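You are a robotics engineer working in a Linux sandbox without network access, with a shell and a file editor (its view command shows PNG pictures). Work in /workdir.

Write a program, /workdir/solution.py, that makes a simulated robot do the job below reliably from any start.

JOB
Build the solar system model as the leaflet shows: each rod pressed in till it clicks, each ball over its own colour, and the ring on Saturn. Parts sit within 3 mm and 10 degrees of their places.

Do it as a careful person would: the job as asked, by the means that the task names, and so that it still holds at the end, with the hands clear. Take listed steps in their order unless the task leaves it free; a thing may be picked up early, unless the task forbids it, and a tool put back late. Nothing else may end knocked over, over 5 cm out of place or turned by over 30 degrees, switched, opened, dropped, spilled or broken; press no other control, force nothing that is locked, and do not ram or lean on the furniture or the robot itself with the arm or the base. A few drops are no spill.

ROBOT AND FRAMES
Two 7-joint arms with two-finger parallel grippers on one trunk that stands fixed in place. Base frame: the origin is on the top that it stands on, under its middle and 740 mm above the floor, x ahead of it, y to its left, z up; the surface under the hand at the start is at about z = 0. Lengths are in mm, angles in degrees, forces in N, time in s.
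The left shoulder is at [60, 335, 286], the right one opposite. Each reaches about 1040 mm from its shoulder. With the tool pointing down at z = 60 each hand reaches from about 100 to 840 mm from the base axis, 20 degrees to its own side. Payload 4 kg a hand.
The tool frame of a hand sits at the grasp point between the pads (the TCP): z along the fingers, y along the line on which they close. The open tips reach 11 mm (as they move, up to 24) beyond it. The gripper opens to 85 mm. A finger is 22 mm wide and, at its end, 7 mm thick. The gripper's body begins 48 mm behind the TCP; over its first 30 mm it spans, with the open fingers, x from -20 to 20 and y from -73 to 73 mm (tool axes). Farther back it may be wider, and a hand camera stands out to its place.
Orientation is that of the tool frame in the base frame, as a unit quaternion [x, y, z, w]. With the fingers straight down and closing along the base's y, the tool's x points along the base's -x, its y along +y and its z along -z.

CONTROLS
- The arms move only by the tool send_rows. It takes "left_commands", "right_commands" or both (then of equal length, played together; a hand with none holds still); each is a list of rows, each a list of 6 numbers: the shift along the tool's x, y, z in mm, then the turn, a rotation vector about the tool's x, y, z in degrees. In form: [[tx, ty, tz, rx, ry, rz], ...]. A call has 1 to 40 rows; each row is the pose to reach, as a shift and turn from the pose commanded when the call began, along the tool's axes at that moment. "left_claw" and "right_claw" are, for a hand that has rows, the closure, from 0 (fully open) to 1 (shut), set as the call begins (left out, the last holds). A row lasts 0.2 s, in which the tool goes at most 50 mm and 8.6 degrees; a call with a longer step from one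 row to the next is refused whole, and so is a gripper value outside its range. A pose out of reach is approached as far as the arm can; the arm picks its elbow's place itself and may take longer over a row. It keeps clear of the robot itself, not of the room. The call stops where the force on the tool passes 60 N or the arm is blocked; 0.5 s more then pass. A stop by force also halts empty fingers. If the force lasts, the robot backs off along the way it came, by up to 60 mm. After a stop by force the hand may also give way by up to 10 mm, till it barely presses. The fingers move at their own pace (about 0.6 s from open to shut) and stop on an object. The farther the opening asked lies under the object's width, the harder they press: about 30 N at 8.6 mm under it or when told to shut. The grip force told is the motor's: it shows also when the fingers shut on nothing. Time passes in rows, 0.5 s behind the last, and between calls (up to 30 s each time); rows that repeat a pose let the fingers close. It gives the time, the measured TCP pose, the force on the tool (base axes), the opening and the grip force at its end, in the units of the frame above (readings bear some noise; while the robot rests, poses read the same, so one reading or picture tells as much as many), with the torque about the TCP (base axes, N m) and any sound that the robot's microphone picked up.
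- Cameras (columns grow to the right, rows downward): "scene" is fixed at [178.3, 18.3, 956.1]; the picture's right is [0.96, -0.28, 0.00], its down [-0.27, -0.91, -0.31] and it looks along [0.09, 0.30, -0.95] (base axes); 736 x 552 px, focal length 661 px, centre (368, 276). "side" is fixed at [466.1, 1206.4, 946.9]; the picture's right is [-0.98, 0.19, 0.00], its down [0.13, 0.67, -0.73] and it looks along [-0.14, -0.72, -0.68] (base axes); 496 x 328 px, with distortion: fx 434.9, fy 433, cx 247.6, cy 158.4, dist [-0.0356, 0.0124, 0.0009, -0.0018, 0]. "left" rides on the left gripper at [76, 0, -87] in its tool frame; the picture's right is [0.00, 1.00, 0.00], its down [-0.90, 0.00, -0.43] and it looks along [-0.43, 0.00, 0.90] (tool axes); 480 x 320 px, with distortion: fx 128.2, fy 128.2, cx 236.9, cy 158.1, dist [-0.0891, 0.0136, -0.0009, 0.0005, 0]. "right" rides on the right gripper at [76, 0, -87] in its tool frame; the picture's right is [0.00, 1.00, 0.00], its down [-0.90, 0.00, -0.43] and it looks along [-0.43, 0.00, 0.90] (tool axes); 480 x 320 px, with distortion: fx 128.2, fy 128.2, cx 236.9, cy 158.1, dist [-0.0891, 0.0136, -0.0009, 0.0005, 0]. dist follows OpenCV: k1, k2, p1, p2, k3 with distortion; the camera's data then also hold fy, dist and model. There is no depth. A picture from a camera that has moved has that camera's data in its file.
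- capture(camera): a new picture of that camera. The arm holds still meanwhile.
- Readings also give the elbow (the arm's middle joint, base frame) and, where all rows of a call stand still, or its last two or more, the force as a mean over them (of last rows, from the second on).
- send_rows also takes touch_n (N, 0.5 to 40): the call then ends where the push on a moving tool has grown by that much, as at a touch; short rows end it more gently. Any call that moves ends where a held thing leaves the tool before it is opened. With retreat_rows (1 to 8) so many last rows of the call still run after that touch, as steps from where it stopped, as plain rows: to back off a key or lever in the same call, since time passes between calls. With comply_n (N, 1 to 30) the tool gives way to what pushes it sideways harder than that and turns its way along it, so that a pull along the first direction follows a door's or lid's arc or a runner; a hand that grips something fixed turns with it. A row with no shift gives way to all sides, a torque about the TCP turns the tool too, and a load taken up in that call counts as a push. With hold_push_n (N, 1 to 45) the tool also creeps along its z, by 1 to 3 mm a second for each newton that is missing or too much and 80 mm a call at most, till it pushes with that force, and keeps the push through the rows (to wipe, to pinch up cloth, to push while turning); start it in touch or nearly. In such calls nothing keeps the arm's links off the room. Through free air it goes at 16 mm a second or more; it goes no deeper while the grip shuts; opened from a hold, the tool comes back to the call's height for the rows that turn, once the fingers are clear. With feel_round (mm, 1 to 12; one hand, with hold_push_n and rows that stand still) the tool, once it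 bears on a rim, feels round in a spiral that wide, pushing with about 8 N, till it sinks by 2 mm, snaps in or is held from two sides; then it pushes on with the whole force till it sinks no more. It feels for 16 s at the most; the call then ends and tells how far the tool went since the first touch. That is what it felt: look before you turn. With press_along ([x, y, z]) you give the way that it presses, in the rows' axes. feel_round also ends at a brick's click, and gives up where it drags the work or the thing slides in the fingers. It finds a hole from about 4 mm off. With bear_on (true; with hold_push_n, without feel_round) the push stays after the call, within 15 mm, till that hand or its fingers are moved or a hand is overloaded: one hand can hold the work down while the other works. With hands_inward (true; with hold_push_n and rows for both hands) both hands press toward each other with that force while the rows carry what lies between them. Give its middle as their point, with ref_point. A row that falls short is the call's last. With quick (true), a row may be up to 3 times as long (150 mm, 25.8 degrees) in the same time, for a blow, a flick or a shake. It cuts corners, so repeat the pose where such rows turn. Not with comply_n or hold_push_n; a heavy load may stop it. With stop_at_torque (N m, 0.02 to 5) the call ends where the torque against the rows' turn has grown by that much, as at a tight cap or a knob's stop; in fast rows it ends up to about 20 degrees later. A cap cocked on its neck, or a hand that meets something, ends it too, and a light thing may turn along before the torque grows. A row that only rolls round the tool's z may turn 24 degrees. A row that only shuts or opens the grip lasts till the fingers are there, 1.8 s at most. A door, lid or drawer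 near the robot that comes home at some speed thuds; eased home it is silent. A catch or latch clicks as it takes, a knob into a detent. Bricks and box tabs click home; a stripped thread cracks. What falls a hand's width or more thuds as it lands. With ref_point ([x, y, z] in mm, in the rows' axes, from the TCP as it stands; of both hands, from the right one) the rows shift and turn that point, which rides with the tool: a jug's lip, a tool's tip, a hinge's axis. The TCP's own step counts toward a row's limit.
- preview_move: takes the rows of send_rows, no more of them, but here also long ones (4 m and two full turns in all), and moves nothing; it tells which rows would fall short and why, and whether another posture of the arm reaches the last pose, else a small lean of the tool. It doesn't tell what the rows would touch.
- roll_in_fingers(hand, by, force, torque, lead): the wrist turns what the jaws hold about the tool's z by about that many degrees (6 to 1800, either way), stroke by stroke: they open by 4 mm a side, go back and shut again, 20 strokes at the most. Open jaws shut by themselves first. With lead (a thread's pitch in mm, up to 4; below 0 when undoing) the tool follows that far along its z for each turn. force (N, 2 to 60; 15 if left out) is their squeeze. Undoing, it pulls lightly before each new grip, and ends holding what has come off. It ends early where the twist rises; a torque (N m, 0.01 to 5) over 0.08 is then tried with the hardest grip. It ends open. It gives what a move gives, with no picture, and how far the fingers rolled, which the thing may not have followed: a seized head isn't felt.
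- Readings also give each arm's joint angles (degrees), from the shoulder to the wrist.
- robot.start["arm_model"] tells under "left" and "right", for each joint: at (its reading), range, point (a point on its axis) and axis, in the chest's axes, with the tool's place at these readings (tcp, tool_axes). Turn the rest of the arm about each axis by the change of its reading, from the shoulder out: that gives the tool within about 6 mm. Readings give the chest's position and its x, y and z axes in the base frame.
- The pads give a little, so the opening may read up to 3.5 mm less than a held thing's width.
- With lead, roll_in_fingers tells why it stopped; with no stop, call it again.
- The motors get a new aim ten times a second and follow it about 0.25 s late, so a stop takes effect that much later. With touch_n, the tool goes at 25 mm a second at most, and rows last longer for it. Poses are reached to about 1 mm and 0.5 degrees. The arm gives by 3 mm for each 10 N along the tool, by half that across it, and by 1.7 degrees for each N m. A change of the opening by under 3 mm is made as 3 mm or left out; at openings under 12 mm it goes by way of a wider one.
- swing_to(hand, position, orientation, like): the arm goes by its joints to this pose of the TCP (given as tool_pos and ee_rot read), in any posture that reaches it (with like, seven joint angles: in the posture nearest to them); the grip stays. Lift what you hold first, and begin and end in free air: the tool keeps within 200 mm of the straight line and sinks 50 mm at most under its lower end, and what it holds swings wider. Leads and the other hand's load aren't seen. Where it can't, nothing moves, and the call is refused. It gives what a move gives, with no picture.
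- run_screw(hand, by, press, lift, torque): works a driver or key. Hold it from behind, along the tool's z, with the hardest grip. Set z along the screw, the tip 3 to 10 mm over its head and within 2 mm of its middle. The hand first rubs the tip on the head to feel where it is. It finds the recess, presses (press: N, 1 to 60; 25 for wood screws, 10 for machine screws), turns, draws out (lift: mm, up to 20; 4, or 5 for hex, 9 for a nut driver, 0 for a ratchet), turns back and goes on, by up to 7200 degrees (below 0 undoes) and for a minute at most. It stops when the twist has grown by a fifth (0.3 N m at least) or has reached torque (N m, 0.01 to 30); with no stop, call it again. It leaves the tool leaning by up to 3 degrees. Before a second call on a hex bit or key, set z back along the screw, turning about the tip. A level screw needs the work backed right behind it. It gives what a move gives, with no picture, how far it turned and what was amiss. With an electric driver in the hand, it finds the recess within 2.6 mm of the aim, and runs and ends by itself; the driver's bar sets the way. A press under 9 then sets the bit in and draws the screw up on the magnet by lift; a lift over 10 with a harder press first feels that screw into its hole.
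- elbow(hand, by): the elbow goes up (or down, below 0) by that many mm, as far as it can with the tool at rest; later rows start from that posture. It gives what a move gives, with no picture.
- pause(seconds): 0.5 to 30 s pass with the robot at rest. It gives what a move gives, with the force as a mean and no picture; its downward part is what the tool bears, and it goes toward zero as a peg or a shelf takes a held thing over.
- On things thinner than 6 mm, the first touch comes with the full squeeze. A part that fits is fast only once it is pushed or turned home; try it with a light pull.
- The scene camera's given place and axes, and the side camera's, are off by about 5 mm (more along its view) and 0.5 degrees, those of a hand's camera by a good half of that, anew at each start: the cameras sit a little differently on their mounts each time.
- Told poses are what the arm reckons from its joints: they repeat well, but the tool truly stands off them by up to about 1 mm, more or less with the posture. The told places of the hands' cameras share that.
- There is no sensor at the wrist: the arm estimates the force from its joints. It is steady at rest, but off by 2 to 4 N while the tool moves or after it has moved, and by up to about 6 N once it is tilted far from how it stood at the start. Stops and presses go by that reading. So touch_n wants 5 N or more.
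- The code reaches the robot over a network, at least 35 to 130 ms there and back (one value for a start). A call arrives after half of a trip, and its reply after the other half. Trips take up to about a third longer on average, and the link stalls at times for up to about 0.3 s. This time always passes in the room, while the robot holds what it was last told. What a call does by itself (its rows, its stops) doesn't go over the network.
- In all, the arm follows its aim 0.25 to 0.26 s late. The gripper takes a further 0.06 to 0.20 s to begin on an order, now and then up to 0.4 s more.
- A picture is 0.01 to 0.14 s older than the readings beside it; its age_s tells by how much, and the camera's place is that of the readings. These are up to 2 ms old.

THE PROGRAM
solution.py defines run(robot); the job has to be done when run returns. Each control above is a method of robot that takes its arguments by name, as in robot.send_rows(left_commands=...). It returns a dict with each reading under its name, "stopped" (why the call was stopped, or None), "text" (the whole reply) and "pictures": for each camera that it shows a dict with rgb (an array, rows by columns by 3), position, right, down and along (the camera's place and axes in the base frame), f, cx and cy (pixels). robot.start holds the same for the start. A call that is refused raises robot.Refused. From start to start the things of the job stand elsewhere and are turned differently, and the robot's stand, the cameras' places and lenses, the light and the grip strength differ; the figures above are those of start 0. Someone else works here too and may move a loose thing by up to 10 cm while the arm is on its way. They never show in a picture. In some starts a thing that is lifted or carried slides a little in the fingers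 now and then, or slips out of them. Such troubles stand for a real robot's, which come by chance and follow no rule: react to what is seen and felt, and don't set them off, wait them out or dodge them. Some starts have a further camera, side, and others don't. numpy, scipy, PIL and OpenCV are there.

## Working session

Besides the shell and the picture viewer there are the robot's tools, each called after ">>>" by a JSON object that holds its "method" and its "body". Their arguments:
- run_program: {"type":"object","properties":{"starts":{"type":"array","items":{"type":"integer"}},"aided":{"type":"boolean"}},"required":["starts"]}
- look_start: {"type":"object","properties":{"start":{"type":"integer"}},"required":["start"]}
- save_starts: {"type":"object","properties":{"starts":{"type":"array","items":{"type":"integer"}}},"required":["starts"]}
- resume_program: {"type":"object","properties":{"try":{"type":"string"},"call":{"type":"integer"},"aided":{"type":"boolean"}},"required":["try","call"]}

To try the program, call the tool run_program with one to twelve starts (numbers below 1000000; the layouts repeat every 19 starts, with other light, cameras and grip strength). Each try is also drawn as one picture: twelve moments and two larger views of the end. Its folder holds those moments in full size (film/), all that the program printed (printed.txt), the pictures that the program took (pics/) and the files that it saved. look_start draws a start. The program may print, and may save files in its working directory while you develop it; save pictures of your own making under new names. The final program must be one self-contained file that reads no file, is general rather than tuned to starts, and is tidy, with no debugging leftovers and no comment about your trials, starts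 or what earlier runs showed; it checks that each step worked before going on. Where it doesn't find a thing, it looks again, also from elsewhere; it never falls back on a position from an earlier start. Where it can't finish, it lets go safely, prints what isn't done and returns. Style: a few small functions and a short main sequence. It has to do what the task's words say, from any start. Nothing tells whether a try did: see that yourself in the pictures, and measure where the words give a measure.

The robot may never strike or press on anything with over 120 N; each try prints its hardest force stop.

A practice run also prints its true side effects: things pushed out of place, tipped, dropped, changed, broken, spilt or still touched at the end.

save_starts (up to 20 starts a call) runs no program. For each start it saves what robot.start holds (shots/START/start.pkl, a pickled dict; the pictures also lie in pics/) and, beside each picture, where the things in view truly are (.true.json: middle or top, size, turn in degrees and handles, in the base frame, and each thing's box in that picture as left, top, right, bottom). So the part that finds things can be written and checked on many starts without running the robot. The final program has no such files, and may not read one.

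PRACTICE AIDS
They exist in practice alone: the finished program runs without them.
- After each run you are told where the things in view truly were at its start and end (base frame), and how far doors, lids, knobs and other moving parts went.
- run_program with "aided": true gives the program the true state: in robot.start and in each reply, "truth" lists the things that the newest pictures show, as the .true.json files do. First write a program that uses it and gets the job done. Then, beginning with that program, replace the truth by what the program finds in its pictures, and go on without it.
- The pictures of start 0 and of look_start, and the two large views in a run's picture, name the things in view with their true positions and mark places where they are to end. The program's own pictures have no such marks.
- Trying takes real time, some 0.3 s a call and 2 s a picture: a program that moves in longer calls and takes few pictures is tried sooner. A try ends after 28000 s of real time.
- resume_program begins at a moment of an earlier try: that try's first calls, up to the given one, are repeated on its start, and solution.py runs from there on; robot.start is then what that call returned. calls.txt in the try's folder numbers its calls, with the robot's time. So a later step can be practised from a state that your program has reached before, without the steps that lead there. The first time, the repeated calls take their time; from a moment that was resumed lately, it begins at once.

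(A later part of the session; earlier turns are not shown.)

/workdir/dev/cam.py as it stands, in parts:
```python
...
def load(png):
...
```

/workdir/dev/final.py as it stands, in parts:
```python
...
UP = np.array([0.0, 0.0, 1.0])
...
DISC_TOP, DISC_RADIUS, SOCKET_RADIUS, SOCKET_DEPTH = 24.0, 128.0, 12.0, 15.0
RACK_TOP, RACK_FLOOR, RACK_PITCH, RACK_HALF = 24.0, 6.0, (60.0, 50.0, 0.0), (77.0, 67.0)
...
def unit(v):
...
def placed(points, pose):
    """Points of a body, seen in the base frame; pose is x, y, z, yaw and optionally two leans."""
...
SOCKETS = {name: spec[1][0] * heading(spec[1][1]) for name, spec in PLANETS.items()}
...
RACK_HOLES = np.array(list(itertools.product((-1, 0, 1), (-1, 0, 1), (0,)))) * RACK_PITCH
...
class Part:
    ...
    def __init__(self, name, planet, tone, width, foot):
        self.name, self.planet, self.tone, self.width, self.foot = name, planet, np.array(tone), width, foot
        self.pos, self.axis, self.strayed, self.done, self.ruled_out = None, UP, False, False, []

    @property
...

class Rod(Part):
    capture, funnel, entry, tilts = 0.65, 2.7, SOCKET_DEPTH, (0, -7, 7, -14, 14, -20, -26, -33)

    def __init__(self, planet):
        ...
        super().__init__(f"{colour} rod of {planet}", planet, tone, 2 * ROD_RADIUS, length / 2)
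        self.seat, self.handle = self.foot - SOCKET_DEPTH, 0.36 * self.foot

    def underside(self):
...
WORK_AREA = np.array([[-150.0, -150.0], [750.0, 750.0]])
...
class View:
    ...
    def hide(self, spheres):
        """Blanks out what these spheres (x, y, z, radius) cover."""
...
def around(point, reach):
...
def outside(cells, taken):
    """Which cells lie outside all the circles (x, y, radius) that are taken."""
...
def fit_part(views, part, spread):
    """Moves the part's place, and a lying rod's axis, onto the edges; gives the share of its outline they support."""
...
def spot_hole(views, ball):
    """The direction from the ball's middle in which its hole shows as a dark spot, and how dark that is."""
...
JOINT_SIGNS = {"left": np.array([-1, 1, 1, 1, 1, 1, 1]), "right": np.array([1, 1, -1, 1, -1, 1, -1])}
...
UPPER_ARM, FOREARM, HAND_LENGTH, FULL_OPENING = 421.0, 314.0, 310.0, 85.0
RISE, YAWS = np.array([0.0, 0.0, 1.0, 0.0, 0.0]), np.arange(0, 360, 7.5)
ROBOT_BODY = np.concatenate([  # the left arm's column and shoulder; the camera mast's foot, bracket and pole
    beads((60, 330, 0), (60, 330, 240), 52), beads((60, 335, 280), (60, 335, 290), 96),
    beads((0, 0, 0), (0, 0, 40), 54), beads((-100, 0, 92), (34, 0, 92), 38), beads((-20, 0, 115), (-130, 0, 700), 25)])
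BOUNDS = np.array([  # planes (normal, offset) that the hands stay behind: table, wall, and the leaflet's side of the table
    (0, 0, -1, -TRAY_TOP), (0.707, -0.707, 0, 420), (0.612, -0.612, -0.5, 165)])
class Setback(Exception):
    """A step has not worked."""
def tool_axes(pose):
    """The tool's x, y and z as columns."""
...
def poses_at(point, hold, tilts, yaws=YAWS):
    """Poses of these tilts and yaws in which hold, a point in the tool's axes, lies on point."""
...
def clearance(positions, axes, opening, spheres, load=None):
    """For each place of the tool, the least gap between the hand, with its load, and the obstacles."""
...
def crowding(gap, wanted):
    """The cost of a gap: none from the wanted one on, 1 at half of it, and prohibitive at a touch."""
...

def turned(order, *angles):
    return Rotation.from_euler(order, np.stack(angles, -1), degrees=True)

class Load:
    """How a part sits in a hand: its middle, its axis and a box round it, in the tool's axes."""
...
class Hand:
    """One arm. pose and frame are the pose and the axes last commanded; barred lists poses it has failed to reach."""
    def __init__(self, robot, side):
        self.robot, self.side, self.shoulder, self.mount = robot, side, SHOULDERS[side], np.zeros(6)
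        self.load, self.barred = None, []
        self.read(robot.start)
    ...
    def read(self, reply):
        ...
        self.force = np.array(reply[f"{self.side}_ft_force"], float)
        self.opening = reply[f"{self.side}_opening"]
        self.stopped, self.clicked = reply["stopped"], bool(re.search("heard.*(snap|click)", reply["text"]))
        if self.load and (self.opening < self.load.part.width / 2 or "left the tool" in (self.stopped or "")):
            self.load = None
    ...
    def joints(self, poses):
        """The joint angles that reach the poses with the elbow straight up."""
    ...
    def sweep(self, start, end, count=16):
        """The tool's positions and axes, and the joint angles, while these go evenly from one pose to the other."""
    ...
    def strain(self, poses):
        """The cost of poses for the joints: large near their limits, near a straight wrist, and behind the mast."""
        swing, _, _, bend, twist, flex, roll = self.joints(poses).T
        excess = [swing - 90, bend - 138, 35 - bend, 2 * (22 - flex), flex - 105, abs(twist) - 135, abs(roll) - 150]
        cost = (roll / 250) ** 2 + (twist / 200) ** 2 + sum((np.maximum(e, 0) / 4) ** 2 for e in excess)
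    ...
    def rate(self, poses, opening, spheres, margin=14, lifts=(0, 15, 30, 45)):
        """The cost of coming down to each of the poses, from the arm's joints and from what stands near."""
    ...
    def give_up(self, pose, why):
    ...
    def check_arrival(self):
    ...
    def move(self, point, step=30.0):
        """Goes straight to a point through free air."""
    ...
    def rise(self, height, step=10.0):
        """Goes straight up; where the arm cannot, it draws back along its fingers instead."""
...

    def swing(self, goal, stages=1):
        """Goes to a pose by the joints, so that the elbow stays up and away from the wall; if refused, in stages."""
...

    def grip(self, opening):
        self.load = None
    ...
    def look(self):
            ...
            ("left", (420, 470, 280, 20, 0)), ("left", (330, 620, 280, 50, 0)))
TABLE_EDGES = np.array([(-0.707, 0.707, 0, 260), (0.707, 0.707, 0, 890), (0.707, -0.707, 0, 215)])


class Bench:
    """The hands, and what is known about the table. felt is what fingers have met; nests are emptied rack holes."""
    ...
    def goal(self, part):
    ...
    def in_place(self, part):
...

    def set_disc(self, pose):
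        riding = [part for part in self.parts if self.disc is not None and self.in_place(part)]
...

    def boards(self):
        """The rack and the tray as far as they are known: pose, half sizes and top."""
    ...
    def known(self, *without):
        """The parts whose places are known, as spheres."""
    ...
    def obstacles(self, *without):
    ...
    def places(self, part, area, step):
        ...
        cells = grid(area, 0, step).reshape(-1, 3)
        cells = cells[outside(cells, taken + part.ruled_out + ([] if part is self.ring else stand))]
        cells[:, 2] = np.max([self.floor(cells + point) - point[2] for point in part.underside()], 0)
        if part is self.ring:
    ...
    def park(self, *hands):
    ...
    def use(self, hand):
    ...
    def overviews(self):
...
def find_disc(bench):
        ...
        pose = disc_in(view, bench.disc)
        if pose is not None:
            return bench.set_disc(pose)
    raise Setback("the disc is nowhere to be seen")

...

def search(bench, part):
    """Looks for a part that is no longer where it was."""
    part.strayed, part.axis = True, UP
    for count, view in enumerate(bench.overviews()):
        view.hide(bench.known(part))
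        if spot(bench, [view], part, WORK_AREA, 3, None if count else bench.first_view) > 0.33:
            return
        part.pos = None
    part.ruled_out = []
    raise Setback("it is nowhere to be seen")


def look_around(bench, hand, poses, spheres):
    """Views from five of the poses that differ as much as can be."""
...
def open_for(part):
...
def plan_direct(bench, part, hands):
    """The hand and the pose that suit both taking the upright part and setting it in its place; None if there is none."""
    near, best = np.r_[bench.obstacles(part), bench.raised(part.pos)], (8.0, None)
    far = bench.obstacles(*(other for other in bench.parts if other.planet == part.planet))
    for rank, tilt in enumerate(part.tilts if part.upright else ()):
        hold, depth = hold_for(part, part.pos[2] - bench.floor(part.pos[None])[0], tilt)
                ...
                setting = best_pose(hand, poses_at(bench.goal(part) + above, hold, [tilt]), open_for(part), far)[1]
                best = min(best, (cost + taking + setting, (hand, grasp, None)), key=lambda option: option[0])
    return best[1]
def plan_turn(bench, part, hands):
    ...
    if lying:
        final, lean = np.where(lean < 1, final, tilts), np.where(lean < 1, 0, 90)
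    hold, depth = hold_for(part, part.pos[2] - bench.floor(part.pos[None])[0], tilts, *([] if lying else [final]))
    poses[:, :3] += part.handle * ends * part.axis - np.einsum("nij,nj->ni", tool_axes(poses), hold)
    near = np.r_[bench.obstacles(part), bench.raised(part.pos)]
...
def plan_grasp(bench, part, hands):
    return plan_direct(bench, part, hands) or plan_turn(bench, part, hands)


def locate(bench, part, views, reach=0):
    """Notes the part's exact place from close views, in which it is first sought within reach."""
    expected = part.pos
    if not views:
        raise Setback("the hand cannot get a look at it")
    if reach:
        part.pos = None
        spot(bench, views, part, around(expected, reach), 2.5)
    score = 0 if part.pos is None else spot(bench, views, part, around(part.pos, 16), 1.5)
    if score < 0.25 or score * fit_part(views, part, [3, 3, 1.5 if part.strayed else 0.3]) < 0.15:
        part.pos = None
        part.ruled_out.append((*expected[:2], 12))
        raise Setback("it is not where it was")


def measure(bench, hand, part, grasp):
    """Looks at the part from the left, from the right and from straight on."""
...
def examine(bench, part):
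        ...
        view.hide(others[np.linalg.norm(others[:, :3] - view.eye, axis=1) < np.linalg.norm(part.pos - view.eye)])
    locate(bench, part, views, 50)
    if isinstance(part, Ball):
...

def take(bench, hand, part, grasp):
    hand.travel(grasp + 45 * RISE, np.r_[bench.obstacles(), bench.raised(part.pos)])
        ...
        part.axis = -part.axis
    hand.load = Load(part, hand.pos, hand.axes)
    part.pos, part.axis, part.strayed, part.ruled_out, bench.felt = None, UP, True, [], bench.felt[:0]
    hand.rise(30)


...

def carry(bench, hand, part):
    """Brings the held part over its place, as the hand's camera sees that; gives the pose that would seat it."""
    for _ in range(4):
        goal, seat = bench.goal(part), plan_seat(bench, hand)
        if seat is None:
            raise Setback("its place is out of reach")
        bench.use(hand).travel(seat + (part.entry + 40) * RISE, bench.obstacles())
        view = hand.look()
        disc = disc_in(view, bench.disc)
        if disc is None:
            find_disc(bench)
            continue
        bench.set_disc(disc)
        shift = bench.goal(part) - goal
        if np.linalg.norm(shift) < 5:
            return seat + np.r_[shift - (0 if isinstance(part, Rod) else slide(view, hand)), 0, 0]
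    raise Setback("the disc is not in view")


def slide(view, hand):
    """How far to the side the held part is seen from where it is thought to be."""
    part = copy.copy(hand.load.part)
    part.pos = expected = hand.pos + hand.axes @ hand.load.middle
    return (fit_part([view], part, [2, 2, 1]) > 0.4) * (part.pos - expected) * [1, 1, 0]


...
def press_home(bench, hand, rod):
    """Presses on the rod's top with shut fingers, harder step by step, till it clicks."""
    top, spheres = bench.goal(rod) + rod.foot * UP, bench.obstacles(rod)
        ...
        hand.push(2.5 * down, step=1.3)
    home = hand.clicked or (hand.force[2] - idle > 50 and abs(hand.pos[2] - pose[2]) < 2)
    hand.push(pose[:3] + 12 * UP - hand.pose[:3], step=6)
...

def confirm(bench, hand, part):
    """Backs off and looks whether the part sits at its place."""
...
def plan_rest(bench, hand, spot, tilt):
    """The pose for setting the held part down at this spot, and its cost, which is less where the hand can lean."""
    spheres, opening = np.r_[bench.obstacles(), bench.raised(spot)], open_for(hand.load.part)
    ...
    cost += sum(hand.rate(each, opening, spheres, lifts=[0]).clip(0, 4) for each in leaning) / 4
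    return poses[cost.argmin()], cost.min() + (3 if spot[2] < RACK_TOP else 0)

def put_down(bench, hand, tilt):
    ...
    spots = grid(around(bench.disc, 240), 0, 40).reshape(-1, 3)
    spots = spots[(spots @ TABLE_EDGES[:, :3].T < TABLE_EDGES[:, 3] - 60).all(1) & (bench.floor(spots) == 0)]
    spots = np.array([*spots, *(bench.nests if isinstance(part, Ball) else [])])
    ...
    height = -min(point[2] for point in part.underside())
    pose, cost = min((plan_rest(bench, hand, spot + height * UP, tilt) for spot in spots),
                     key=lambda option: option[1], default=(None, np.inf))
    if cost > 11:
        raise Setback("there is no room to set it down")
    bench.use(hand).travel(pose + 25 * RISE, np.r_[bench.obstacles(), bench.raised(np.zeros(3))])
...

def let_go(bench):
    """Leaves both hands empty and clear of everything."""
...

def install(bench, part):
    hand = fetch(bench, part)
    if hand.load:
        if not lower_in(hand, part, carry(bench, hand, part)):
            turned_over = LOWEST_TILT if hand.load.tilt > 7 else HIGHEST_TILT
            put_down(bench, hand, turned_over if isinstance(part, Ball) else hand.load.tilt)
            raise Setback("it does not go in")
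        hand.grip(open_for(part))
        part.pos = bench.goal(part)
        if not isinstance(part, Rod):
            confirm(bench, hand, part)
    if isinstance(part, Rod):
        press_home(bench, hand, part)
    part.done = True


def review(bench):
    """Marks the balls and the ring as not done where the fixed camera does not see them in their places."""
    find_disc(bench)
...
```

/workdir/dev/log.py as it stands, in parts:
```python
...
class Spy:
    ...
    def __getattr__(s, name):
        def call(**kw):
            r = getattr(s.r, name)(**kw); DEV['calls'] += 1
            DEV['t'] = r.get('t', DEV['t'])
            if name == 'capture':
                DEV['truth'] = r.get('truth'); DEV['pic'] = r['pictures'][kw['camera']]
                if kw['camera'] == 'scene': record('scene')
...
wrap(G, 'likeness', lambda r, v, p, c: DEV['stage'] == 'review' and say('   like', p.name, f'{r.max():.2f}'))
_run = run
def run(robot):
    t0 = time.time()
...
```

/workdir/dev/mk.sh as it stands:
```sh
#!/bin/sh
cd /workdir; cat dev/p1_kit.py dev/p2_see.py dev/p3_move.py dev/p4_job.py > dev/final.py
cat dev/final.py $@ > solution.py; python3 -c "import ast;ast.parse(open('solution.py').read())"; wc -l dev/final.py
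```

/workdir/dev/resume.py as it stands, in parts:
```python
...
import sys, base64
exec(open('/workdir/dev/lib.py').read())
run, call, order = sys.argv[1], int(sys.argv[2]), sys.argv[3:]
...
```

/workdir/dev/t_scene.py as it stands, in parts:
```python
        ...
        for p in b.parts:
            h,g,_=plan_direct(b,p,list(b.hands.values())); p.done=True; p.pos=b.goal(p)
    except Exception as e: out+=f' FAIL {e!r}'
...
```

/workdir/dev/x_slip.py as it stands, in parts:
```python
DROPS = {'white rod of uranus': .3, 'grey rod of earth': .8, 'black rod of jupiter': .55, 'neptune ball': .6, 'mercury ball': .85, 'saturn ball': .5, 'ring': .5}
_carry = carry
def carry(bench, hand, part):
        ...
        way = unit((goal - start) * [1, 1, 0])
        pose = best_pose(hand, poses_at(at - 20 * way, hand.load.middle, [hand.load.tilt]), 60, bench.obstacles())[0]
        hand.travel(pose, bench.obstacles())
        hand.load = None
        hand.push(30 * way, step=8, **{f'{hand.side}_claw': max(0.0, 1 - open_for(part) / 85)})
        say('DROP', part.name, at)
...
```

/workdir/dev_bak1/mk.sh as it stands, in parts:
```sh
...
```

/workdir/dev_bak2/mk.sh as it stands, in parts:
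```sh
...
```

```bash
cd /workdir; cat > dev/ed.py <<'E'
def sub(f, a, b):
    s=open(f).read(); assert s.count(a)==1,(f,a,s.count(a)); open(f,'w').write(s.replace(a,b))
def between(f, a, b, new):
    s=open(f).read(); i=s.index(a); j=s.index(b,i); open(f,'w').write(s[:i]+new+s[j:])
P1,P2,P3,P4=('/workdir/dev/'+n for n in ('p1_kit.py','p2_see.py','p3_move.py','p4_job.py'))
E
python3 - <<'E'
exec(open('dev/ed.py').read())
sub(P3,'excess = [swing - 90, bend - 138,','excess = [swing - 90, 2.2 * (bend - 138),')
sub(P3,'''        self.opening = reply[f"{self.side}_opening"]
        self.stopped, self.clicked = reply["stopped"], bool(re.search("heard.*(snap|click)", reply["text"]))
''','''        self.opening, self.elbow_height = reply[f"{self.side}_opening"], reply[f"{self.side}_elbow"][2]
        self.stopped = reply["stopped"]
        self.clicked |= bool(re.search("heard.*(snap|click)", reply["text"]))
''')
sub(P3,'self.load, self.barred = None, []','self.load, self.barred, self.clicked = None, [], False')
between(P3,'    def swing(','    def grip(','''    def swing(self, goal):
        """Goes to a pose by the joints, elbow up; in stages where the way bows so much that the arm would leave it."""
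        positions, _, postures = self.sweep(self.pose, goal)
        sag = self.shoulder[2] + UPPER_ARM * np.cos(np.radians(postures[0, 1])) - self.elbow_height
        if sag > 25:
            self.read(self.robot.elbow(hand=self.side, by=float(sag)))
        bow = np.linalg.norm(positions - np.linspace(self.pose[:3], goal[:3], len(positions)), axis=1).max()
        for position, axes, posture in list(zip(*self.sweep(self.pose, goal, 2 + int(bow / 120))))[1:]:
            try:
                self.read(self.robot.swing_to(
                    hand=self.side, position=position.tolist(), orientation=Rotation.from_matrix(axes).as_quat().tolist(),
                    like=(posture * JOINT_SIGNS[self.side]).tolist()))
            except self.robot.Refused as refusal:
                self.give_up(goal, refusal)
            if self.stopped:
                break
        self.pose, self.frame = goal, tool_axes(goal)
        self.check_arrival()

    def route(self, goal, spheres):
        """Poses to swing through, from above the hand to above goal, that keep the hand and its load clear."""
        def gaps(positions, axes, *_):
            return clearance(positions, axes, self.opening, spheres, self.load)

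        def crossing(start, end):
            return 8 * crowding(gaps(*self.sweep(start, end)), 35).mean()

        def lifted(pose):
            poses = pose + np.outer((0, 30, 60, 100, 150), RISE)
            trouble = self.strain(poses) / 2 + 1.5 * crowding(gaps(poses[:, :3], tool_axes(poses)), 35)
            return list(zip(np.maximum.accumulate(trouble) + poses[:, 2] / 300, poses))

        starts, ends = lifted(self.pose), lifted(goal)
        cost, direct = cheapest((a + crossing(start, end) + b, [start, end]) for a, start in starts for b, end in ends)
        room, options = gaps(*self.sweep(*direct)), [(cost, direct)]
        for via in detours(self.pose, goal) if room.min() < min(20, room[0] - 3, room[-1] - 3) else []:
            effort = self.strain(via[None])[0] + via[2] / 300
            if effort < 3:
                (a, start), (b, end) = (cheapest((a + crossing(pose, via), pose) for a, pose in each) for each in (starts, ends))
                options.append((a + effort + b, [start, via, end]))
        return cheapest(options)[1]

    def travel(self, goal, spheres):
        """Rises, crosses over, and comes down at goal."""
        if np.abs(goal - self.pose).max() > 0.5:
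            start, *others = self.route(goal, spheres)
            if start[2] > self.pose[2]:
                self.rise(start[2] - self.pose[2], 30)
            for pose in others:
                self.swing(pose)
            if self.pose[2] > goal[2]:
                self.move(goal)

''')
sub(P3,'''def turned(order''','''def cheapest(options):
    """Of pairs (cost, choice), the one that costs least."""
    return min(options, key=lambda option: option[0])


def detours(start, goal):
    """Poses beside and above the straight line between two poses, turned like the one or the other."""
    way = goal[:3] - start[:3]
    aside = unit(np.cross(UP, way))
    for along, side, height, ends in itertools.product((0.3, 0.7), (-90, 0, 90), (130, 190, 250), (start, goal)):
        yield np.r_[(start[:3] + along * way + side * aside)[:2], height, ends[3:]]


def turned(order''')
sub(P4,'best = min(best, (cost + taking + setting, (hand, grasp, None)), key=lambda option: option[0])','best = cheapest([best, (cost + taking + setting, (hand, grasp, None))])')
E
cat > dev/t_dry.py <<'E'
# dry run of all moves on saved starts, without the simulator
import sys,pickle,json,glob,time
exec(open('dev/final.py').read())
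np.set_printoptions(precision=0,suppress=True,linewidth=200)
G=globals(); CUR={}
def swing(h,goal):
    P,A,Q=h.sweep(h.pose,goal,48); b=CUR['b']; sp=CUR['sp']; loose=sp[len(ROBOT_BODY):] if len(sp)>len(ROBOT_BODY) else ROBOT_BODY
    global BOUNDS; B=BOUNDS; BOUNDS=np.array([[0,0,-1,500.]])
    gl=clearance(P,A,h.opening,loose,h.load); gb=clearance(P,A,h.opening,ROBOT_BODY,h.load); BOUNDS=B
    gw=clearance(P,A,h.opening,np.array([[9e3,0,0,1]]),None)
    if gl.min()<14 or gb.min()<2 or gw.min()<5: CUR['out'].append(f"   {CUR['p']} {h.side[0]} {h.pose}->{goal} loose {gl.min():.0f}@{gl.argmin()} body {gb.min():.0f}@{gb.argmin()} bounds {gw.min():.0f}")
    CUR['n']+=1; setp(h,goal)
def setp(h,p): h.pose=p; h.pos=p[:3]; h.axes=h.frame=tool_axes(p); h.stopped=None; CUR['bend']=max(CUR['bend'],h.joints(p[None])[0,3])
def push(h,shift,step=1,**k): setp(h,h.pose+np.r_[shift,0,0])
def grip(h,o): h.load=None; h.opening=o if o else CUR['w']-.5
_route=Hand.route
def route(h,g,sp):
    CUR['sp']=sp; r=_route(h,g,sp); CUR['via']+=len(r)>2; return r
Hand.swing,Hand.push,Hand.grip,Hand.look,Hand.route=swing,push,grip,lambda h:1,route
locate=lambda *a:None; disc_in=lambda v,g:g; slide=lambda *a:0; fit_part=lambda *a:1
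def lower_in(h,p,s): setp(h,s); return True
_ph=press_home
def press_home(b,h,r): h.clicked=True; CUR['w']=.5; return _ph(b,h,r)
_pd=plan_direct
def plan_direct(b,p,hs):
    r=_pd(b,p,hs)
    if r is None: CUR['out'].append(f'   NO PLAN {p.name}')
    elif len(hs)>1 and isinstance(p,Ball): CUR['plans'].append(f"{p.name[:3]}:{r[0].side[0]}{r[1][4]:.0f}")
    return r
for i in (map(int,sys.argv[1:]) if sys.argv[1:] else range(19)):
    s=pickle.load(open(f'shots/{i}/start.pkl','rb')); T={t['name']:t for f in glob.glob(f'shots/{i}/pics/*.true.json') for t in json.load(open(f))['things']}
    class R: start=s
    b=Bench(R); t0=time.time(); CUR.update(b=b,out=[],n=0,via=0,bend=0,p='start',plans=[])
    d=T['orbit disc']; b.disc=np.r_[d['centre'][:2],24,d['yaw']]; b.rack=np.array([452.5,544.4,6,315]); b.tray=np.array([106,148,12,135.])
    for r,hole in zip(b.rods,placed(RACK_HOLES,b.rack)): r.pos=hole+r.foot*UP
    for p in b.parts[9:]: p.pos=np.array(T['planet ring' if p.name=='ring' else p.name]['centre'],float)
    b.stand=b.ring.pos
    b.park(*b.hands.values())
    for h in b.hands.values():
        poses, spheres = poses_at(b.disc[:3], [5, 0, 135], range(-20, 41, 10)), b.obstacles()
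        list(look_around(b, h, poses[h.rate(poses, h.opening, spheres, 45, [0]) < 0.8], spheres))
    b.park(*b.hands.values())
    for p in b.parts:
        CUR.update(p=p.name,w=p.width)
        try: install(b,p)
        except Setback as e: CUR['out'].append(f'   SETBACK {p.name} {e}'); break
    b.park(*b.hands.values())
    print(i,f"swings {CUR['n']} vias {CUR['via']} bend {CUR['bend']:.1f} {time.time()-t0:.0f}s",*CUR['plans']); print('\n'.join(CUR['out']),end='\n' if CUR['out'] else '',flush=True)
E
sh dev/mk.sh dev/log.py; export OMP_NUM_THREADS=1 OPENBLAS_NUM_THREADS=1; (python3 dev/t_dry.py 0 1 2 3 4 5 6 7 8 9 > tmp/a.txt 2>&1 & python3 dev/t_dry.py 10 11 12 13 14 15 16 17 18 > tmp/b.txt 2>&1; wait); cut -c1-170 tmp/a.txt tmp/b.txt | head -120
```

```text
1231 dev/final.py
0 swings 126 vias 7 bend 138.5 27s nep:r35 ura:r18 mar:r45 ear:r18 ven:r30 mer:r30 sat:r25 jup:r30 sun:r35
   neptune ball r [ 49. 207.  69. 150.  35.]->[128. 132. 130. 150.  35.] loose 13@0 body 16@0 bounds 58
   mars ball r [102. 253.  68. 128.  45.]->[262. 306. 132.  98.  45.] loose 14@0 body 10@0 bounds 53
1 swings 124 vias 5 bend 138.7 20s nep:r35 ura:r30 mar:r35 ear:r18 ven:r30 mer:r30 sat:r25 jup:r30 sun:r30
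   neptune ball r [ 49. 207.  69. 150.  35.]->[267. 212. 233.  15.  35.] loose 13@0 body 11@26 bounds 56
2 swings 124 vias 4 bend 138.0 23s nep:r40 ura:r30 mar:r35 ear:r18 ven:r30 mer:r30 sat:r25 jup:r30 sun:r35
   neptune ball r [ 49. 208.  98. 165.  40.]->[236. 247. 233.  30.  40.] loose 16@15 body 2@0 bounds 65
3 swings 125 vias 5 bend 137.7 23s nep:r35 ura:r30 mar:r35 ear:r18 ven:r25 mer:r35 sat:r25 jup:r30 sun:r35
   neptune ball r [ 48. 206.  69. 120.  35.]->[120. 119. 130. 120.  35.] loose 13@0 body 28@0 bounds 58
4 swings 125 vias 4 bend 139.0 20s nep:r35 ura:r30 mar:r35 ear:l-10 ven:r18 mer:r30 sat:r25 jup:r30 sun:r35
   neptune ball r [ 49. 207.  69. 150.  35.]->[127. 129. 130. 150.  35.] loose 13@0 body 16@0 bounds 58
5 swings 125 vias 8 bend 138.7 23s nep:r30 ura:r30 mar:r35 ear:r25 ven:r18 mer:r35 sat:r30 jup:r30 sun:r35
6 swings 128 vias 11 bend 138.6 29s nep:r35 ura:r18 mar:r35 ear:r18 ven:r35 mer:r30 sat:r30 jup:r30 sun:r35
   neptune ball r [ 49. 207.  69. 150.  35.]->[143. 154. 130. 165.  35.] loose 13@0 body 16@0 bounds 58
7 swings 126 vias 7 bend 139.0 24s nep:r35 ura:r30 mar:r35 ear:r25 ven:r35 mer:r30 sat:r30 jup:r30 sun:r35
   neptune ball r [ 48. 207.  69. 135.  35.]->[222. 173. 250.  38.  35.] loose 13@0 body 24@5 bounds 58
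8 swings 128 vias 8 bend 138.9 26s nep:r35 ura:r30 mar:r40 ear:r18 ven:r30 mer:r30 sat:r25 jup:r30 sun:r35
   neptune ball r [ 49. 207.  69. 150.  35.]->[133. 139. 130. 150.  35.] loose 13@0 body 16@0 bounds 58
9 swings 123 vias 4 bend 137.9 21s nep:r35 ura:r30 mar:r35 ear:r18 ven:r35 mer:r30 sat:r25 jup:r30 sun:r35
   neptune ball r [ 49. 208.  69. 158.  35.]->[194. 129. 130. 158.  35.] loose 13@0 body 10@0 bounds 58
10 swings 125 vias 5 bend 137.7 25s nep:r35 ura:r30 mar:r35 ear:r18 ven:r30 mer:r30 sat:r25 jup:r30 sun:r35
   neptune ball r [ 49. 207.  69. 150.  35.]->[136. 139. 130. 150.  35.] loose 13@0 body 16@0 bounds 58
11 swings 126 vias 7 bend 137.8 23s nep:r35 ura:r30 mar:r35 ear:r18 ven:r35 mer:r35 sat:r30 jup:r30 sun:r35
   neptune ball r [ 48. 207.  69. 135.  35.]->[139. 147. 130. 165.  35.] loose 13@0 body 20@12 bounds 58
12 swings 129 vias 10 bend 138.6 28s nep:r35 ura:r18 mar:r30 ear:r18 ven:r25 mer:r35 sat:r25 jup:r30 sun:r35
   neptune ball r [ 49. 207.  69. 150.  35.]->[117. 127. 130. 150.  35.] loose 13@0 body 16@0 bounds 58
13 swings 125 vias 7 bend 138.9 21s nep:r35 ura:r30 mar:r35 ear:r25 ven:r30 mer:r35 sat:r30 jup:r30 sun:r35
14 swings 126 vias 6 bend 139.3 22s nep:r35 ura:r30 mar:r35 ear:r18 ven:r18 mer:r30 sat:r30 jup:r30 sun:r35
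   neptune ball r [ 49. 207.  69. 150.  35.]->[138. 135. 130. 150.  35.] loose 13@0 body 16@0 bounds 58
15 swings 125 vias 6 bend 138.0 23s nep:r30 ura:r18 mar:r35 ear:r18 ven:r18 mer:r30 sat:r18 jup:r30 sun:r30
16 swings 127 vias 8 bend 137.8 24s nep:r35 ura:r30 mar:r35 ear:r18 ven:r30 mer:r35 sat:r25 jup:r30 sun:r35
   neptune ball r [ 49. 207.  69. 142.  35.]->[124. 130. 130. 142.  35.] loose 13@0 body 22@0 bounds 58
17 swings 124 vias 7 bend 137.7 23s nep:r35 ura:r30 mar:r40 ear:r25 ven:r25 mer:r35 sat:r35 jup:r30 sun:r35
   neptune ball r [ 49. 208.  69. 158.  35.]->[228. 183. 250.  45.  35.] loose 7@8 body 10@0 bounds 58
18 swings 123 vias 2 bend 140.1 20s nep:r35 ura:r30 mar:r40 ear:r18 ven:l-20 mer:r30 sat:r30 jup:r30 sun:r35
   neptune ball r [ 48. 207.  69. 135.  35.]->[273. 241. 193.  22.  35.] loose 12@6 body 12@28 bounds 52
```

```bash
cd /workdir; python3 - <<'E'
exec(open('dev/ed.py').read())
sub(P3,'2.2 * (bend - 138)','4 * (bend - 141)')
between(P4,'def search(','def look_around(','''def search(bench, part):
    """Looks for a part that is no longer where it was."""
    part.strayed, part.lost, part.axis = True, True, UP
    for count, view in enumerate(bench.overviews()):
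        view.hide(bench.known(part))
        if spot(bench, [view], part, WORK_AREA, 3, None if count else bench.first_view) > 0.33:
            return
        part.pos = None
    part.ruled_out = []
    raise Setback("it is nowhere to be seen")


''')
sub(P1,'''        self.pos, self.axis, self.strayed, self.done, self.ruled_out = None, UP, False, False, []
''','''        self.pos, self.axis, self.ruled_out = None, UP, []
        self.strayed, self.lost, self.done = False, False, False
''')
sub(P1,'''        self.seat, self.handle = self.foot - SOCKET_DEPTH, 0.36 * self.foot
''','''        self.seat, self.handle, self.head = self.foot - SOCKET_DEPTH, 0.36 * self.foot, np.zeros(3)
''')
sub(P1,'''class Rod(Part):
''','''class Rod(Part):
    """Only one end clicks in, and both look alike. head is where the other end is known to point, else zero."""
''')
sub(P4,'''TABLE_EDGES = np.array([(-0.707, 0.707, 0, 260), (0.707, 0.707, 0, 890), (0.707, -0.707, 0, 215)])
''','''TABLE_EDGES = np.array([(-0.707, 0.707, 260), (0.707, -0.707, 230)])


def on_table(points, margin=0):
    return (points[:, :2] @ TABLE_EDGES[:, :2].T < TABLE_EDGES[:, 2] - margin).all(1)
''')
sub(P4,'''        cells = cells[outside(cells, taken + part.ruled_out + ([] if part is self.ring else stand))]
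''','''        cells = cells[on_table(cells, -30) & outside(cells, taken + part.ruled_out + ([] if part is self.ring else stand))]
''')
sub(P4,'''(spots @ TABLE_EDGES[:, :3].T < TABLE_EDGES[:, 3] - 60).all(1) &''','''on_table(spots, 70) &''')
sub(P4,'''        if pose is not None:
            return bench.set_disc(pose)
''','''        if pose is not None:
            return bench.set_disc(pose, 2.5)
''')
between(P4,'    def set_disc(','    def boards(','''    def set_disc(self, pose, doubt=0.0):
        """Notes the disc's pose, if it differs by more than doubt from the known one, and moves what is on it along."""
        pose, sockets = np.r_[pose[:2], DISC_TOP, pose[3]], list(SOCKETS.values())
        if self.disc is None or np.abs(placed(sockets, pose) - placed(sockets, self.disc)).max() > doubt:
            riding = [part for part in self.parts if self.disc is not None and self.in_place(part)]
            self.disc = pose
            for part in riding:
                part.pos = self.goal(part)

''')
between(P4,'def plan_direct(','    near, best =','''def plan_direct(bench, part, hands, tilts):
    """The hand and the pose that suit both taking the upright part and setting it in its place; None if there is none."""
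''')
sub(P4,'enumerate(part.tilts if part.upright else ())','enumerate(tilts if part.upright else ())')
sub(P4,'return plan_direct(bench, part, hands) or','return plan_direct(bench, part, hands, part.tilts) or')
sub(P4,'''np.where(lean < 1, 0, 90)
''','''np.where(lean < 1, 0, 90)
        lean += 500 * (ends[:, 0] * (part.axis @ part.head) < -0.3)
''')
between(P4,'def locate(','def measure(','''def locate(bench, part, views, reach=0):
    """Notes the part's exact place from close views, in which it is first sought within reach."""
    expected, part.pos = part.pos, part.pos if views and not reach else None
    if views and reach:
        spot(bench, views, part, around(expected, reach), 2.5)
    score = 0 if part.pos is None else spot(bench, views, part, around(part.pos, 16), 1.5)
    if score < 0.25 or score * fit_part(views, part, [3, 3, 1.5 if part.strayed else 0.3]) < 0.15:
        part.pos = None
        part.ruled_out.append((*expected[:2], 12))
        raise Setback("it is not where it was thought to be")


''')
between(P4,'    locate(bench, part, views, 50)','def take(','''    left_at = part.pos
    locate(bench, part, views, 50)
    if isinstance(part, Ball):
        way, darkness = spot_hole(views, part)
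        if darkness > 0.27:
            part.axis = -way
        elif not part.upright:  # the hole is on the underside: reckon from how the ball was set down and has rolled
            rolled = Rotation.from_rotvec(np.cross(UP, part.pos - left_at) / (part.width / 2)).apply(part.axis)
            part.axis = rolled if 0.4 < rolled[2] < 0.95 else UP


''')
sub(P4,'''    hand.load = Load(part, hand.pos, hand.axes)
''','''    hand.load = Load(part, hand.pos, hand.axes)
    for each in bench.hands.values():
        each.clicked = False
''')
between(P4,'def carry(','def slide(','''def carry(bench, hand, part):
    """Brings the held part over its place, as the hand's camera sees that; gives the pose that would seat it."""
    checked = False
    for _ in range(5):
        goal, seat = bench.goal(part), plan_seat(bench, hand)
        if seat is None:
            raise Setback("its place is out of reach")
        bench.use(hand).travel(seat + (part.entry + 40) * RISE, bench.obstacles())
        view = hand.look()
        slid = 0 if isinstance(part, Rod) else slide(view, hand)
        view.hide([(*hand.pos + hand.axes @ hand.load.middle, part.width / 2)])
        disc = disc_in(view, bench.disc)
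        if disc is not None:
            bench.set_disc(disc)
        elif not checked:
            checked = True
            find_disc(bench)
            continue
        shift = bench.goal(part) - goal
        if np.linalg.norm(shift) < 5:
            return seat + np.r_[shift - slid, 0, 0]
    raise Setback("the disc does not stay put")


''')
sub(P4,'''    """Presses on the rod's top with shut fingers, harder step by step, till it clicks."""''',
'''    """Presses on the rod's top with shut fingers, harder step by step, till it clicks; tells whether it has."""''')
between(P4,'    home = hand.clicked or','def confirm(','''    clicked = any(each.clicked for each in bench.hands.values())
    at_bottom = hand.force[2] - idle > 50 and abs(hand.pos[2] - pose[2]) < 2
    hand.push(pose[:3] + 12 * UP - hand.pose[:3], step=6)
    if not (clicked or at_bottom):
        raise Setback("it did not go home")
    return clicked


''')
sub(P4,'''    pose, cost = min((plan_rest(bench, hand, spot + height * UP, tilt) for spot in spots),
                     key=lambda option: option[1], default=(None, np.inf))
    if cost > 11:
''','''    cost, pose = cheapest([(11, None), *(plan_rest(bench, hand, spot + height * UP, tilt) for spot in spots)])
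    if pose is None:
''')
sub(P4,'''    """The pose for setting the held part down at this spot, and its cost, which is less where the hand can lean."""''',
'''    """The cost and the pose for setting the held part down at this spot. Room for the hand to lean counts."""''')
sub(P4,'''    return poses[cost.argmin()], cost.min() + (3 if spot[2] < RACK_TOP else 0)''','''    return cost.min() + (3 if spot[2] < RACK_TOP else 0), poses[cost.argmin()]''')
sub(P4,'''def let_go(bench):''','''def turn_over(bench, hand):
    """Sets the held part down turned as far as the hand can."""
    put_down(bench, hand, LOWEST_TILT if hand.load.tilt > 7 else HIGHEST_TILT)


def lay_down(bench, rod):
    """Draws a rod that stands on its head out of its socket and lays it down."""
    plan = plan_direct(bench, rod, list(bench.hands.values()), (LOWEST_TILT, HIGHEST_TILT, -30, 44))
    if plan is None:
        raise Setback("no hand can get at it")
    hand, grasp, _ = plan
    bench.use(hand).grip(open_for(rod))
    take(bench, hand, rod, grasp)
    turn_over(bench, hand)
    rod.head = -rod.axis


def let_go(bench):''')
between(P4,'def install(','def review(','''def install(bench, part):
    hand = fetch(bench, part)
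    if hand.load:
        if not lower_in(hand, part, carry(bench, hand, part)):
            if isinstance(part, Ball):
                turn_over(bench, hand)
            raise Setback("it does not go in")
        hand.grip(open_for(part))
        part.pos = bench.goal(part)
        if not isinstance(part, Rod):
            confirm(bench, hand, part)
    if isinstance(part, Rod) and not press_home(bench, hand, part) and part.lost:
        lay_down(bench, part)
        raise Setback("it did not click, so it is tried the other way up")
    part.done = True


''')
s=open('dev/t_dry.py').read().replace('def plan_direct(b,p,hs):\n    r=_pd(b,p,hs)','def plan_direct(b,p,hs,t):\n    r=_pd(b,p,hs,t)').replace('Hand.swing,Hand.push','class V: hide=lambda *a:0\nHand.swing,Hand.push').replace('lambda h:1,route','lambda h:V(),route').replace("h.clicked=True; CUR","h.clicked=True; CUR").replace("if gl.min()<14","if gl.min()<12"); open('dev/t_dry.py','w').write(s)
s=open('dev/t_scene.py').read().replace('list(b.hands.values()))','list(b.hands.values()),p.tilts)'); open('dev/t_scene.py','w').write(s)
E
sh dev/mk.sh dev/log.py; export OMP_NUM_THREADS=1 OPENBLAS_NUM_THREADS=1; (python3 dev/t_dry.py 0 1 2 3 4 5 6 7 8 9 > tmp/a.txt 2>&1 & python3 dev/t_dry.py 10 11 12 13 14 15 16 17 18 > tmp/b.txt 2>&1; wait); cut -c1-170 tmp/a.txt tmp/b.txt | head -120
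```

```text
1269 dev/final.py
0 swings 126 vias 7 bend 138.5 26s nep:r35 ura:r18 mar:r45 ear:r18 ven:r30 mer:r30 sat:r25 jup:r30 sun:r35
1 swings 124 vias 5 bend 141.2 22s nep:r35 ura:r30 mar:r35 ear:r18 ven:r30 mer:r30 sat:r25 jup:r30 sun:r30
2 swings 124 vias 4 bend 140.6 23s nep:r40 ura:r30 mar:r35 ear:r18 ven:r30 mer:r30 sat:r25 jup:r30 sun:r35
   neptune ball r [ 49. 208.  98. 165.  40.]->[236. 247. 233.  30.  40.] loose 16@15 body 2@0 bounds 65
3 swings 125 vias 5 bend 139.9 23s nep:r35 ura:r30 mar:r35 ear:r18 ven:r25 mer:r35 sat:r25 jup:r30 sun:r35
4 swings 125 vias 4 bend 140.3 23s nep:r35 ura:r30 mar:r35 ear:l-10 ven:r18 mer:r30 sat:r25 jup:r30 sun:r35
5 swings 125 vias 8 bend 140.6 26s nep:r30 ura:r30 mar:r35 ear:r25 ven:r18 mer:r35 sat:r30 jup:r30 sun:r35
6 swings 129 vias 10 bend 141.1 28s nep:r35 ura:r18 mar:r35 ear:r18 ven:l-20 mer:r30 sat:r30 jup:r30 sun:r35
7 swings 126 vias 5 bend 140.5 21s nep:r35 ura:r30 mar:r35 ear:r25 ven:l-20 mer:r30 sat:r30 jup:r30 sun:r35
8 swings 128 vias 8 bend 141.1 27s nep:r35 ura:r30 mar:r40 ear:r18 ven:r30 mer:r30 sat:r25 jup:r30 sun:r35
9 swings 123 vias 4 bend 140.6 21s nep:r35 ura:r30 mar:r35 ear:r18 ven:r35 mer:r30 sat:r25 jup:r30 sun:r35
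10 swings 125 vias 5 bend 141.8 22s nep:r35 ura:r30 mar:r35 ear:r18 ven:r30 mer:r30 sat:r25 jup:r30 sun:r35
11 swings 126 vias 5 bend 140.9 22s nep:r35 ura:r30 mar:r35 ear:r18 ven:l-20 mer:r35 sat:r30 jup:r30 sun:r35
12 swings 129 vias 10 bend 140.7 29s nep:r35 ura:r18 mar:r30 ear:r18 ven:r25 mer:r35 sat:r25 jup:r30 sun:r35
13 swings 125 vias 7 bend 140.4 23s nep:r35 ura:r30 mar:r35 ear:r25 ven:r30 mer:r35 sat:r30 jup:r30 sun:r35
14 swings 126 vias 6 bend 140.2 27s nep:r35 ura:r30 mar:r35 ear:r18 ven:r18 mer:r30 sat:r30 jup:r30 sun:r35
15 swings 125 vias 6 bend 140.6 26s nep:r30 ura:r18 mar:r35 ear:r18 ven:r18 mer:r30 sat:r18 jup:r30 sun:r30
16 swings 127 vias 8 bend 141.2 24s nep:r35 ura:r30 mar:r35 ear:r18 ven:r30 mer:r35 sat:r25 jup:r30 sun:r35
17 swings 124 vias 7 bend 141.2 23s nep:r35 ura:r30 mar:r40 ear:r25 ven:r25 mer:r35 sat:r35 jup:r30 sun:r35
   neptune ball r [ 49. 208.  69. 158.  35.]->[228. 183. 250.  45.  35.] loose 7@8 body 10@0 bounds 58
18 swings 125 vias 4 bend 140.8 23s nep:r35 ura:r30 mar:r40 ear:r18 ven:l-20 mer:r30 sat:r30 jup:r30 sun:r35
   neptune ball r [ 48. 207.  69. 135.  35.]->[273. 241. 193.  22.  35.] loose 12@6 body 12@28 bounds 52
```

```bash
cd /workdir; grep -h -A2 "== neptune ball" runs/018_*/trace.txt | grep took | cut -c1-120; python3 - <<'E'
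exec(open('dev/ed.py').read())
sub('dev/log.py',"            DEV['t'] = r.get('t', DEV['t'])\n","            DEV['t'] = r.get('t', DEV['t'])\n            if name == 'elbow': say('   ELBOW', kw, r[kw['hand'] + '_joint angles'])\n")
sub('dev/log.py',"_run = run\n","""wrap(Hand, 'route', lambda r, h, g, s: len(r) > 2 and say('   via', h.side, *r))
wrap(G, 'lay_down', lambda r, b, p: say('   laid', p.pos, p.head.round(2).tolist()))
_run = run
""")
between('dev/x_slip.py','DROPS =','_carry =',"DROPS = {'white rod of uranus': .8, 'grey rod of earth': .8, 'black rod of jupiter': .75, 'black rod of sun': .55, 'neptune ball': .6, 'venus ball': .45, 'jupiter ball': .7, 'ring': .5}\n")
sub('dev/x_slip.py',"hand.push(30 * way, step=8,","hand.push(50 * way, step=14,")
sub('dev/x_slip.py',"at - 20 * way","at - 30 * way")
E
sh dev/mk.sh dev/log.py dev/x_slip.py
```

```text
[345 570]    took right [ 49.6 207.1  68.7 150.   35. ] open 32.0 hold [-3.5  0.  10.9] 34.9
[338 560]    took left [ 43.3 207.5  69.  217.5 -30. ] open 32.0 hold [ 3.5 -0.  11.6] -30.1
[350 592]    took left [ 42.9 206.3  69.  217.5 -30. ] open 32.4 hold [ 3.2  0.  11.5] -30.0
1269 dev/final.py
```

>>> {"method": "run_program", "body": {"starts": [10], "aided": true}}

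```text
start 10: the program ran to its end; ended at 10666 s after 5679 calls; force stops 0; side effects: none; picture: runs/023_start10/film.png
truly, at the start (base frame, mm): orbit disc middle [351.0, 322.0, 12.0], turned -148.0 degrees; sun ball middle [217.0, 139.0, 39.0], turned -135.0 degrees; mercury ball middle [134.0, 118.0, 23.0], turned -132.0 degrees; venus ball middle [11.0, 156.0, 25.0], turned -156.0 degrees; earth ball middle [166.0, 88.0, 26.0], turned -135.0 degrees; mars ball middle [113.0, 241.0, 24.0], turned -120.0 degrees; jupiter ball middle [115.0, 37.0, 35.0], turned -135.0 degrees; saturn ball middle [55.0, 98.0, 30.0], turned -135.0 degrees; uranus ball middle [157.0, 199.0, 28.0], turned -135.0 degrees; neptune ball middle [46.0, 209.0, 28.0], turned -135.0 degrees; planet ring middle [562.0, 435.0, 17.0], turned 135.0 degrees; long rod middle [460.0, 467.0, 57.0], turned 135.0 degrees; medium rod middle [417.0, 509.0, 46.0], turned 135.0 degrees; medium rod middle [453.0, 544.0, 46.0], turned 135.0 degrees; medium rod middle [488.0, 580.0, 46.0], turned 135.0 degrees; short rod middle [375.0, 552.0, 35.0], turned 135.0 degrees
truly, at the end (base frame, mm): orbit disc middle [351.0, 321.0, 12.0], turned -148.0 degrees; sun ball middle [352.0, 321.0, 118.0], turned 105.0 degrees; mercury ball middle [341.0, 379.0, 87.0], turned 146.0 degrees; venus ball middle [316.0, 267.0, 86.0], turned -29.0 degrees; earth ball middle [423.0, 318.0, 86.0], turned -15.0 degrees; mars ball middle [271.0, 329.0, 64.0], turned 165.0 degrees; jupiter ball middle [393.0, 244.0, 114.0], turned 128.0 degrees; saturn ball middle [410.0, 397.0, 108.0], turned 75.0 degrees; uranus ball middle [157.0, 199.0, 28.0], turned -135.0 degrees; neptune ball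 middle [252.0, 268.0, 64.0], turned 166.0 degrees; planet ring middle [410.0, 397.0, 108.0], turned 174.0 degrees; long rod middle [410.0, 397.0, 60.0], turned 127.0 degrees; medium rod middle [423.0, 318.0, 49.0], turned -143.0 degrees; medium rod middle [316.0, 267.0, 49.0], turned -60.0 degrees; medium rod middle [341.0, 379.0, 49.0], turned 142.0 degrees; short rod middle [253.0, 268.0, 38.0], turned -36.0 degrees
white rod of uranus: practice drop
white rod of uranus: the right hand did not get there (it found no way there; nothing moved)
white rod of uranus: there is no room to set it down
white rod of uranus: there is no room to set it down
white rod of uranus: there is no room to set it down
white rod of uranus: there is no room to set it down
white rod of uranus: there is no room to set it down
white rod of uranus: there is no room to set it down
white rod of uranus: there is no room to set it down
white rod of uranus: there is no room to set it down
grey rod of earth: practice drop
grey rod of earth: it did not go home
grey rod of earth: the fingers did not close on it
grey rod of earth: it did not go home
grey rod of earth: the fingers did not close on it
grey rod of earth: there is no room to set it down
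grey rod of earth: there is no room to set it down
grey rod of earth: there is no room to set it down
grey rod of earth: there is no room to set it down
black rod of jupiter: practice drop
black rod of jupiter: it does not stay upright
black rod of jupiter: it does not stay upright
black rod of jupiter: it does not stay upright
black rod of jupiter: it does not stay upright
black rod of jupiter: it does not stay upright
black rod of jupiter: it does not stay upright
black rod of jupiter: it does not stay upright
black rod of jupiter: it does not stay upright
black rod of jupiter: it does not stay upright
black rod of sun: practice drop
neptune ball: practice drop
neptune ball: it does not go in
venus ball: practice drop
venus ball: the left hand did not get there (it found no way there; nothing moved)
ring: practice drop
white rod of uranus: there is no room to set it down
white rod of uranus: there is no room to set it down
white rod of uranus: there is no room to set it down
white rod of uranus: there is no room to set it down
white rod of uranus: there is no room to set it down
white rod of uranus: there is no room to set it down
white rod of uranus: there is no room to set it down
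white rod of uranus: there is no room to set it down
white rod of uranus: there is no room to set it down
white rod of uranus: there is no room to set it down
jupiter ball: practice drop
jupiter ball: it does not go in
Not done: white rod of uranus, uranus ball
end 9293 s real, cpu 578
```

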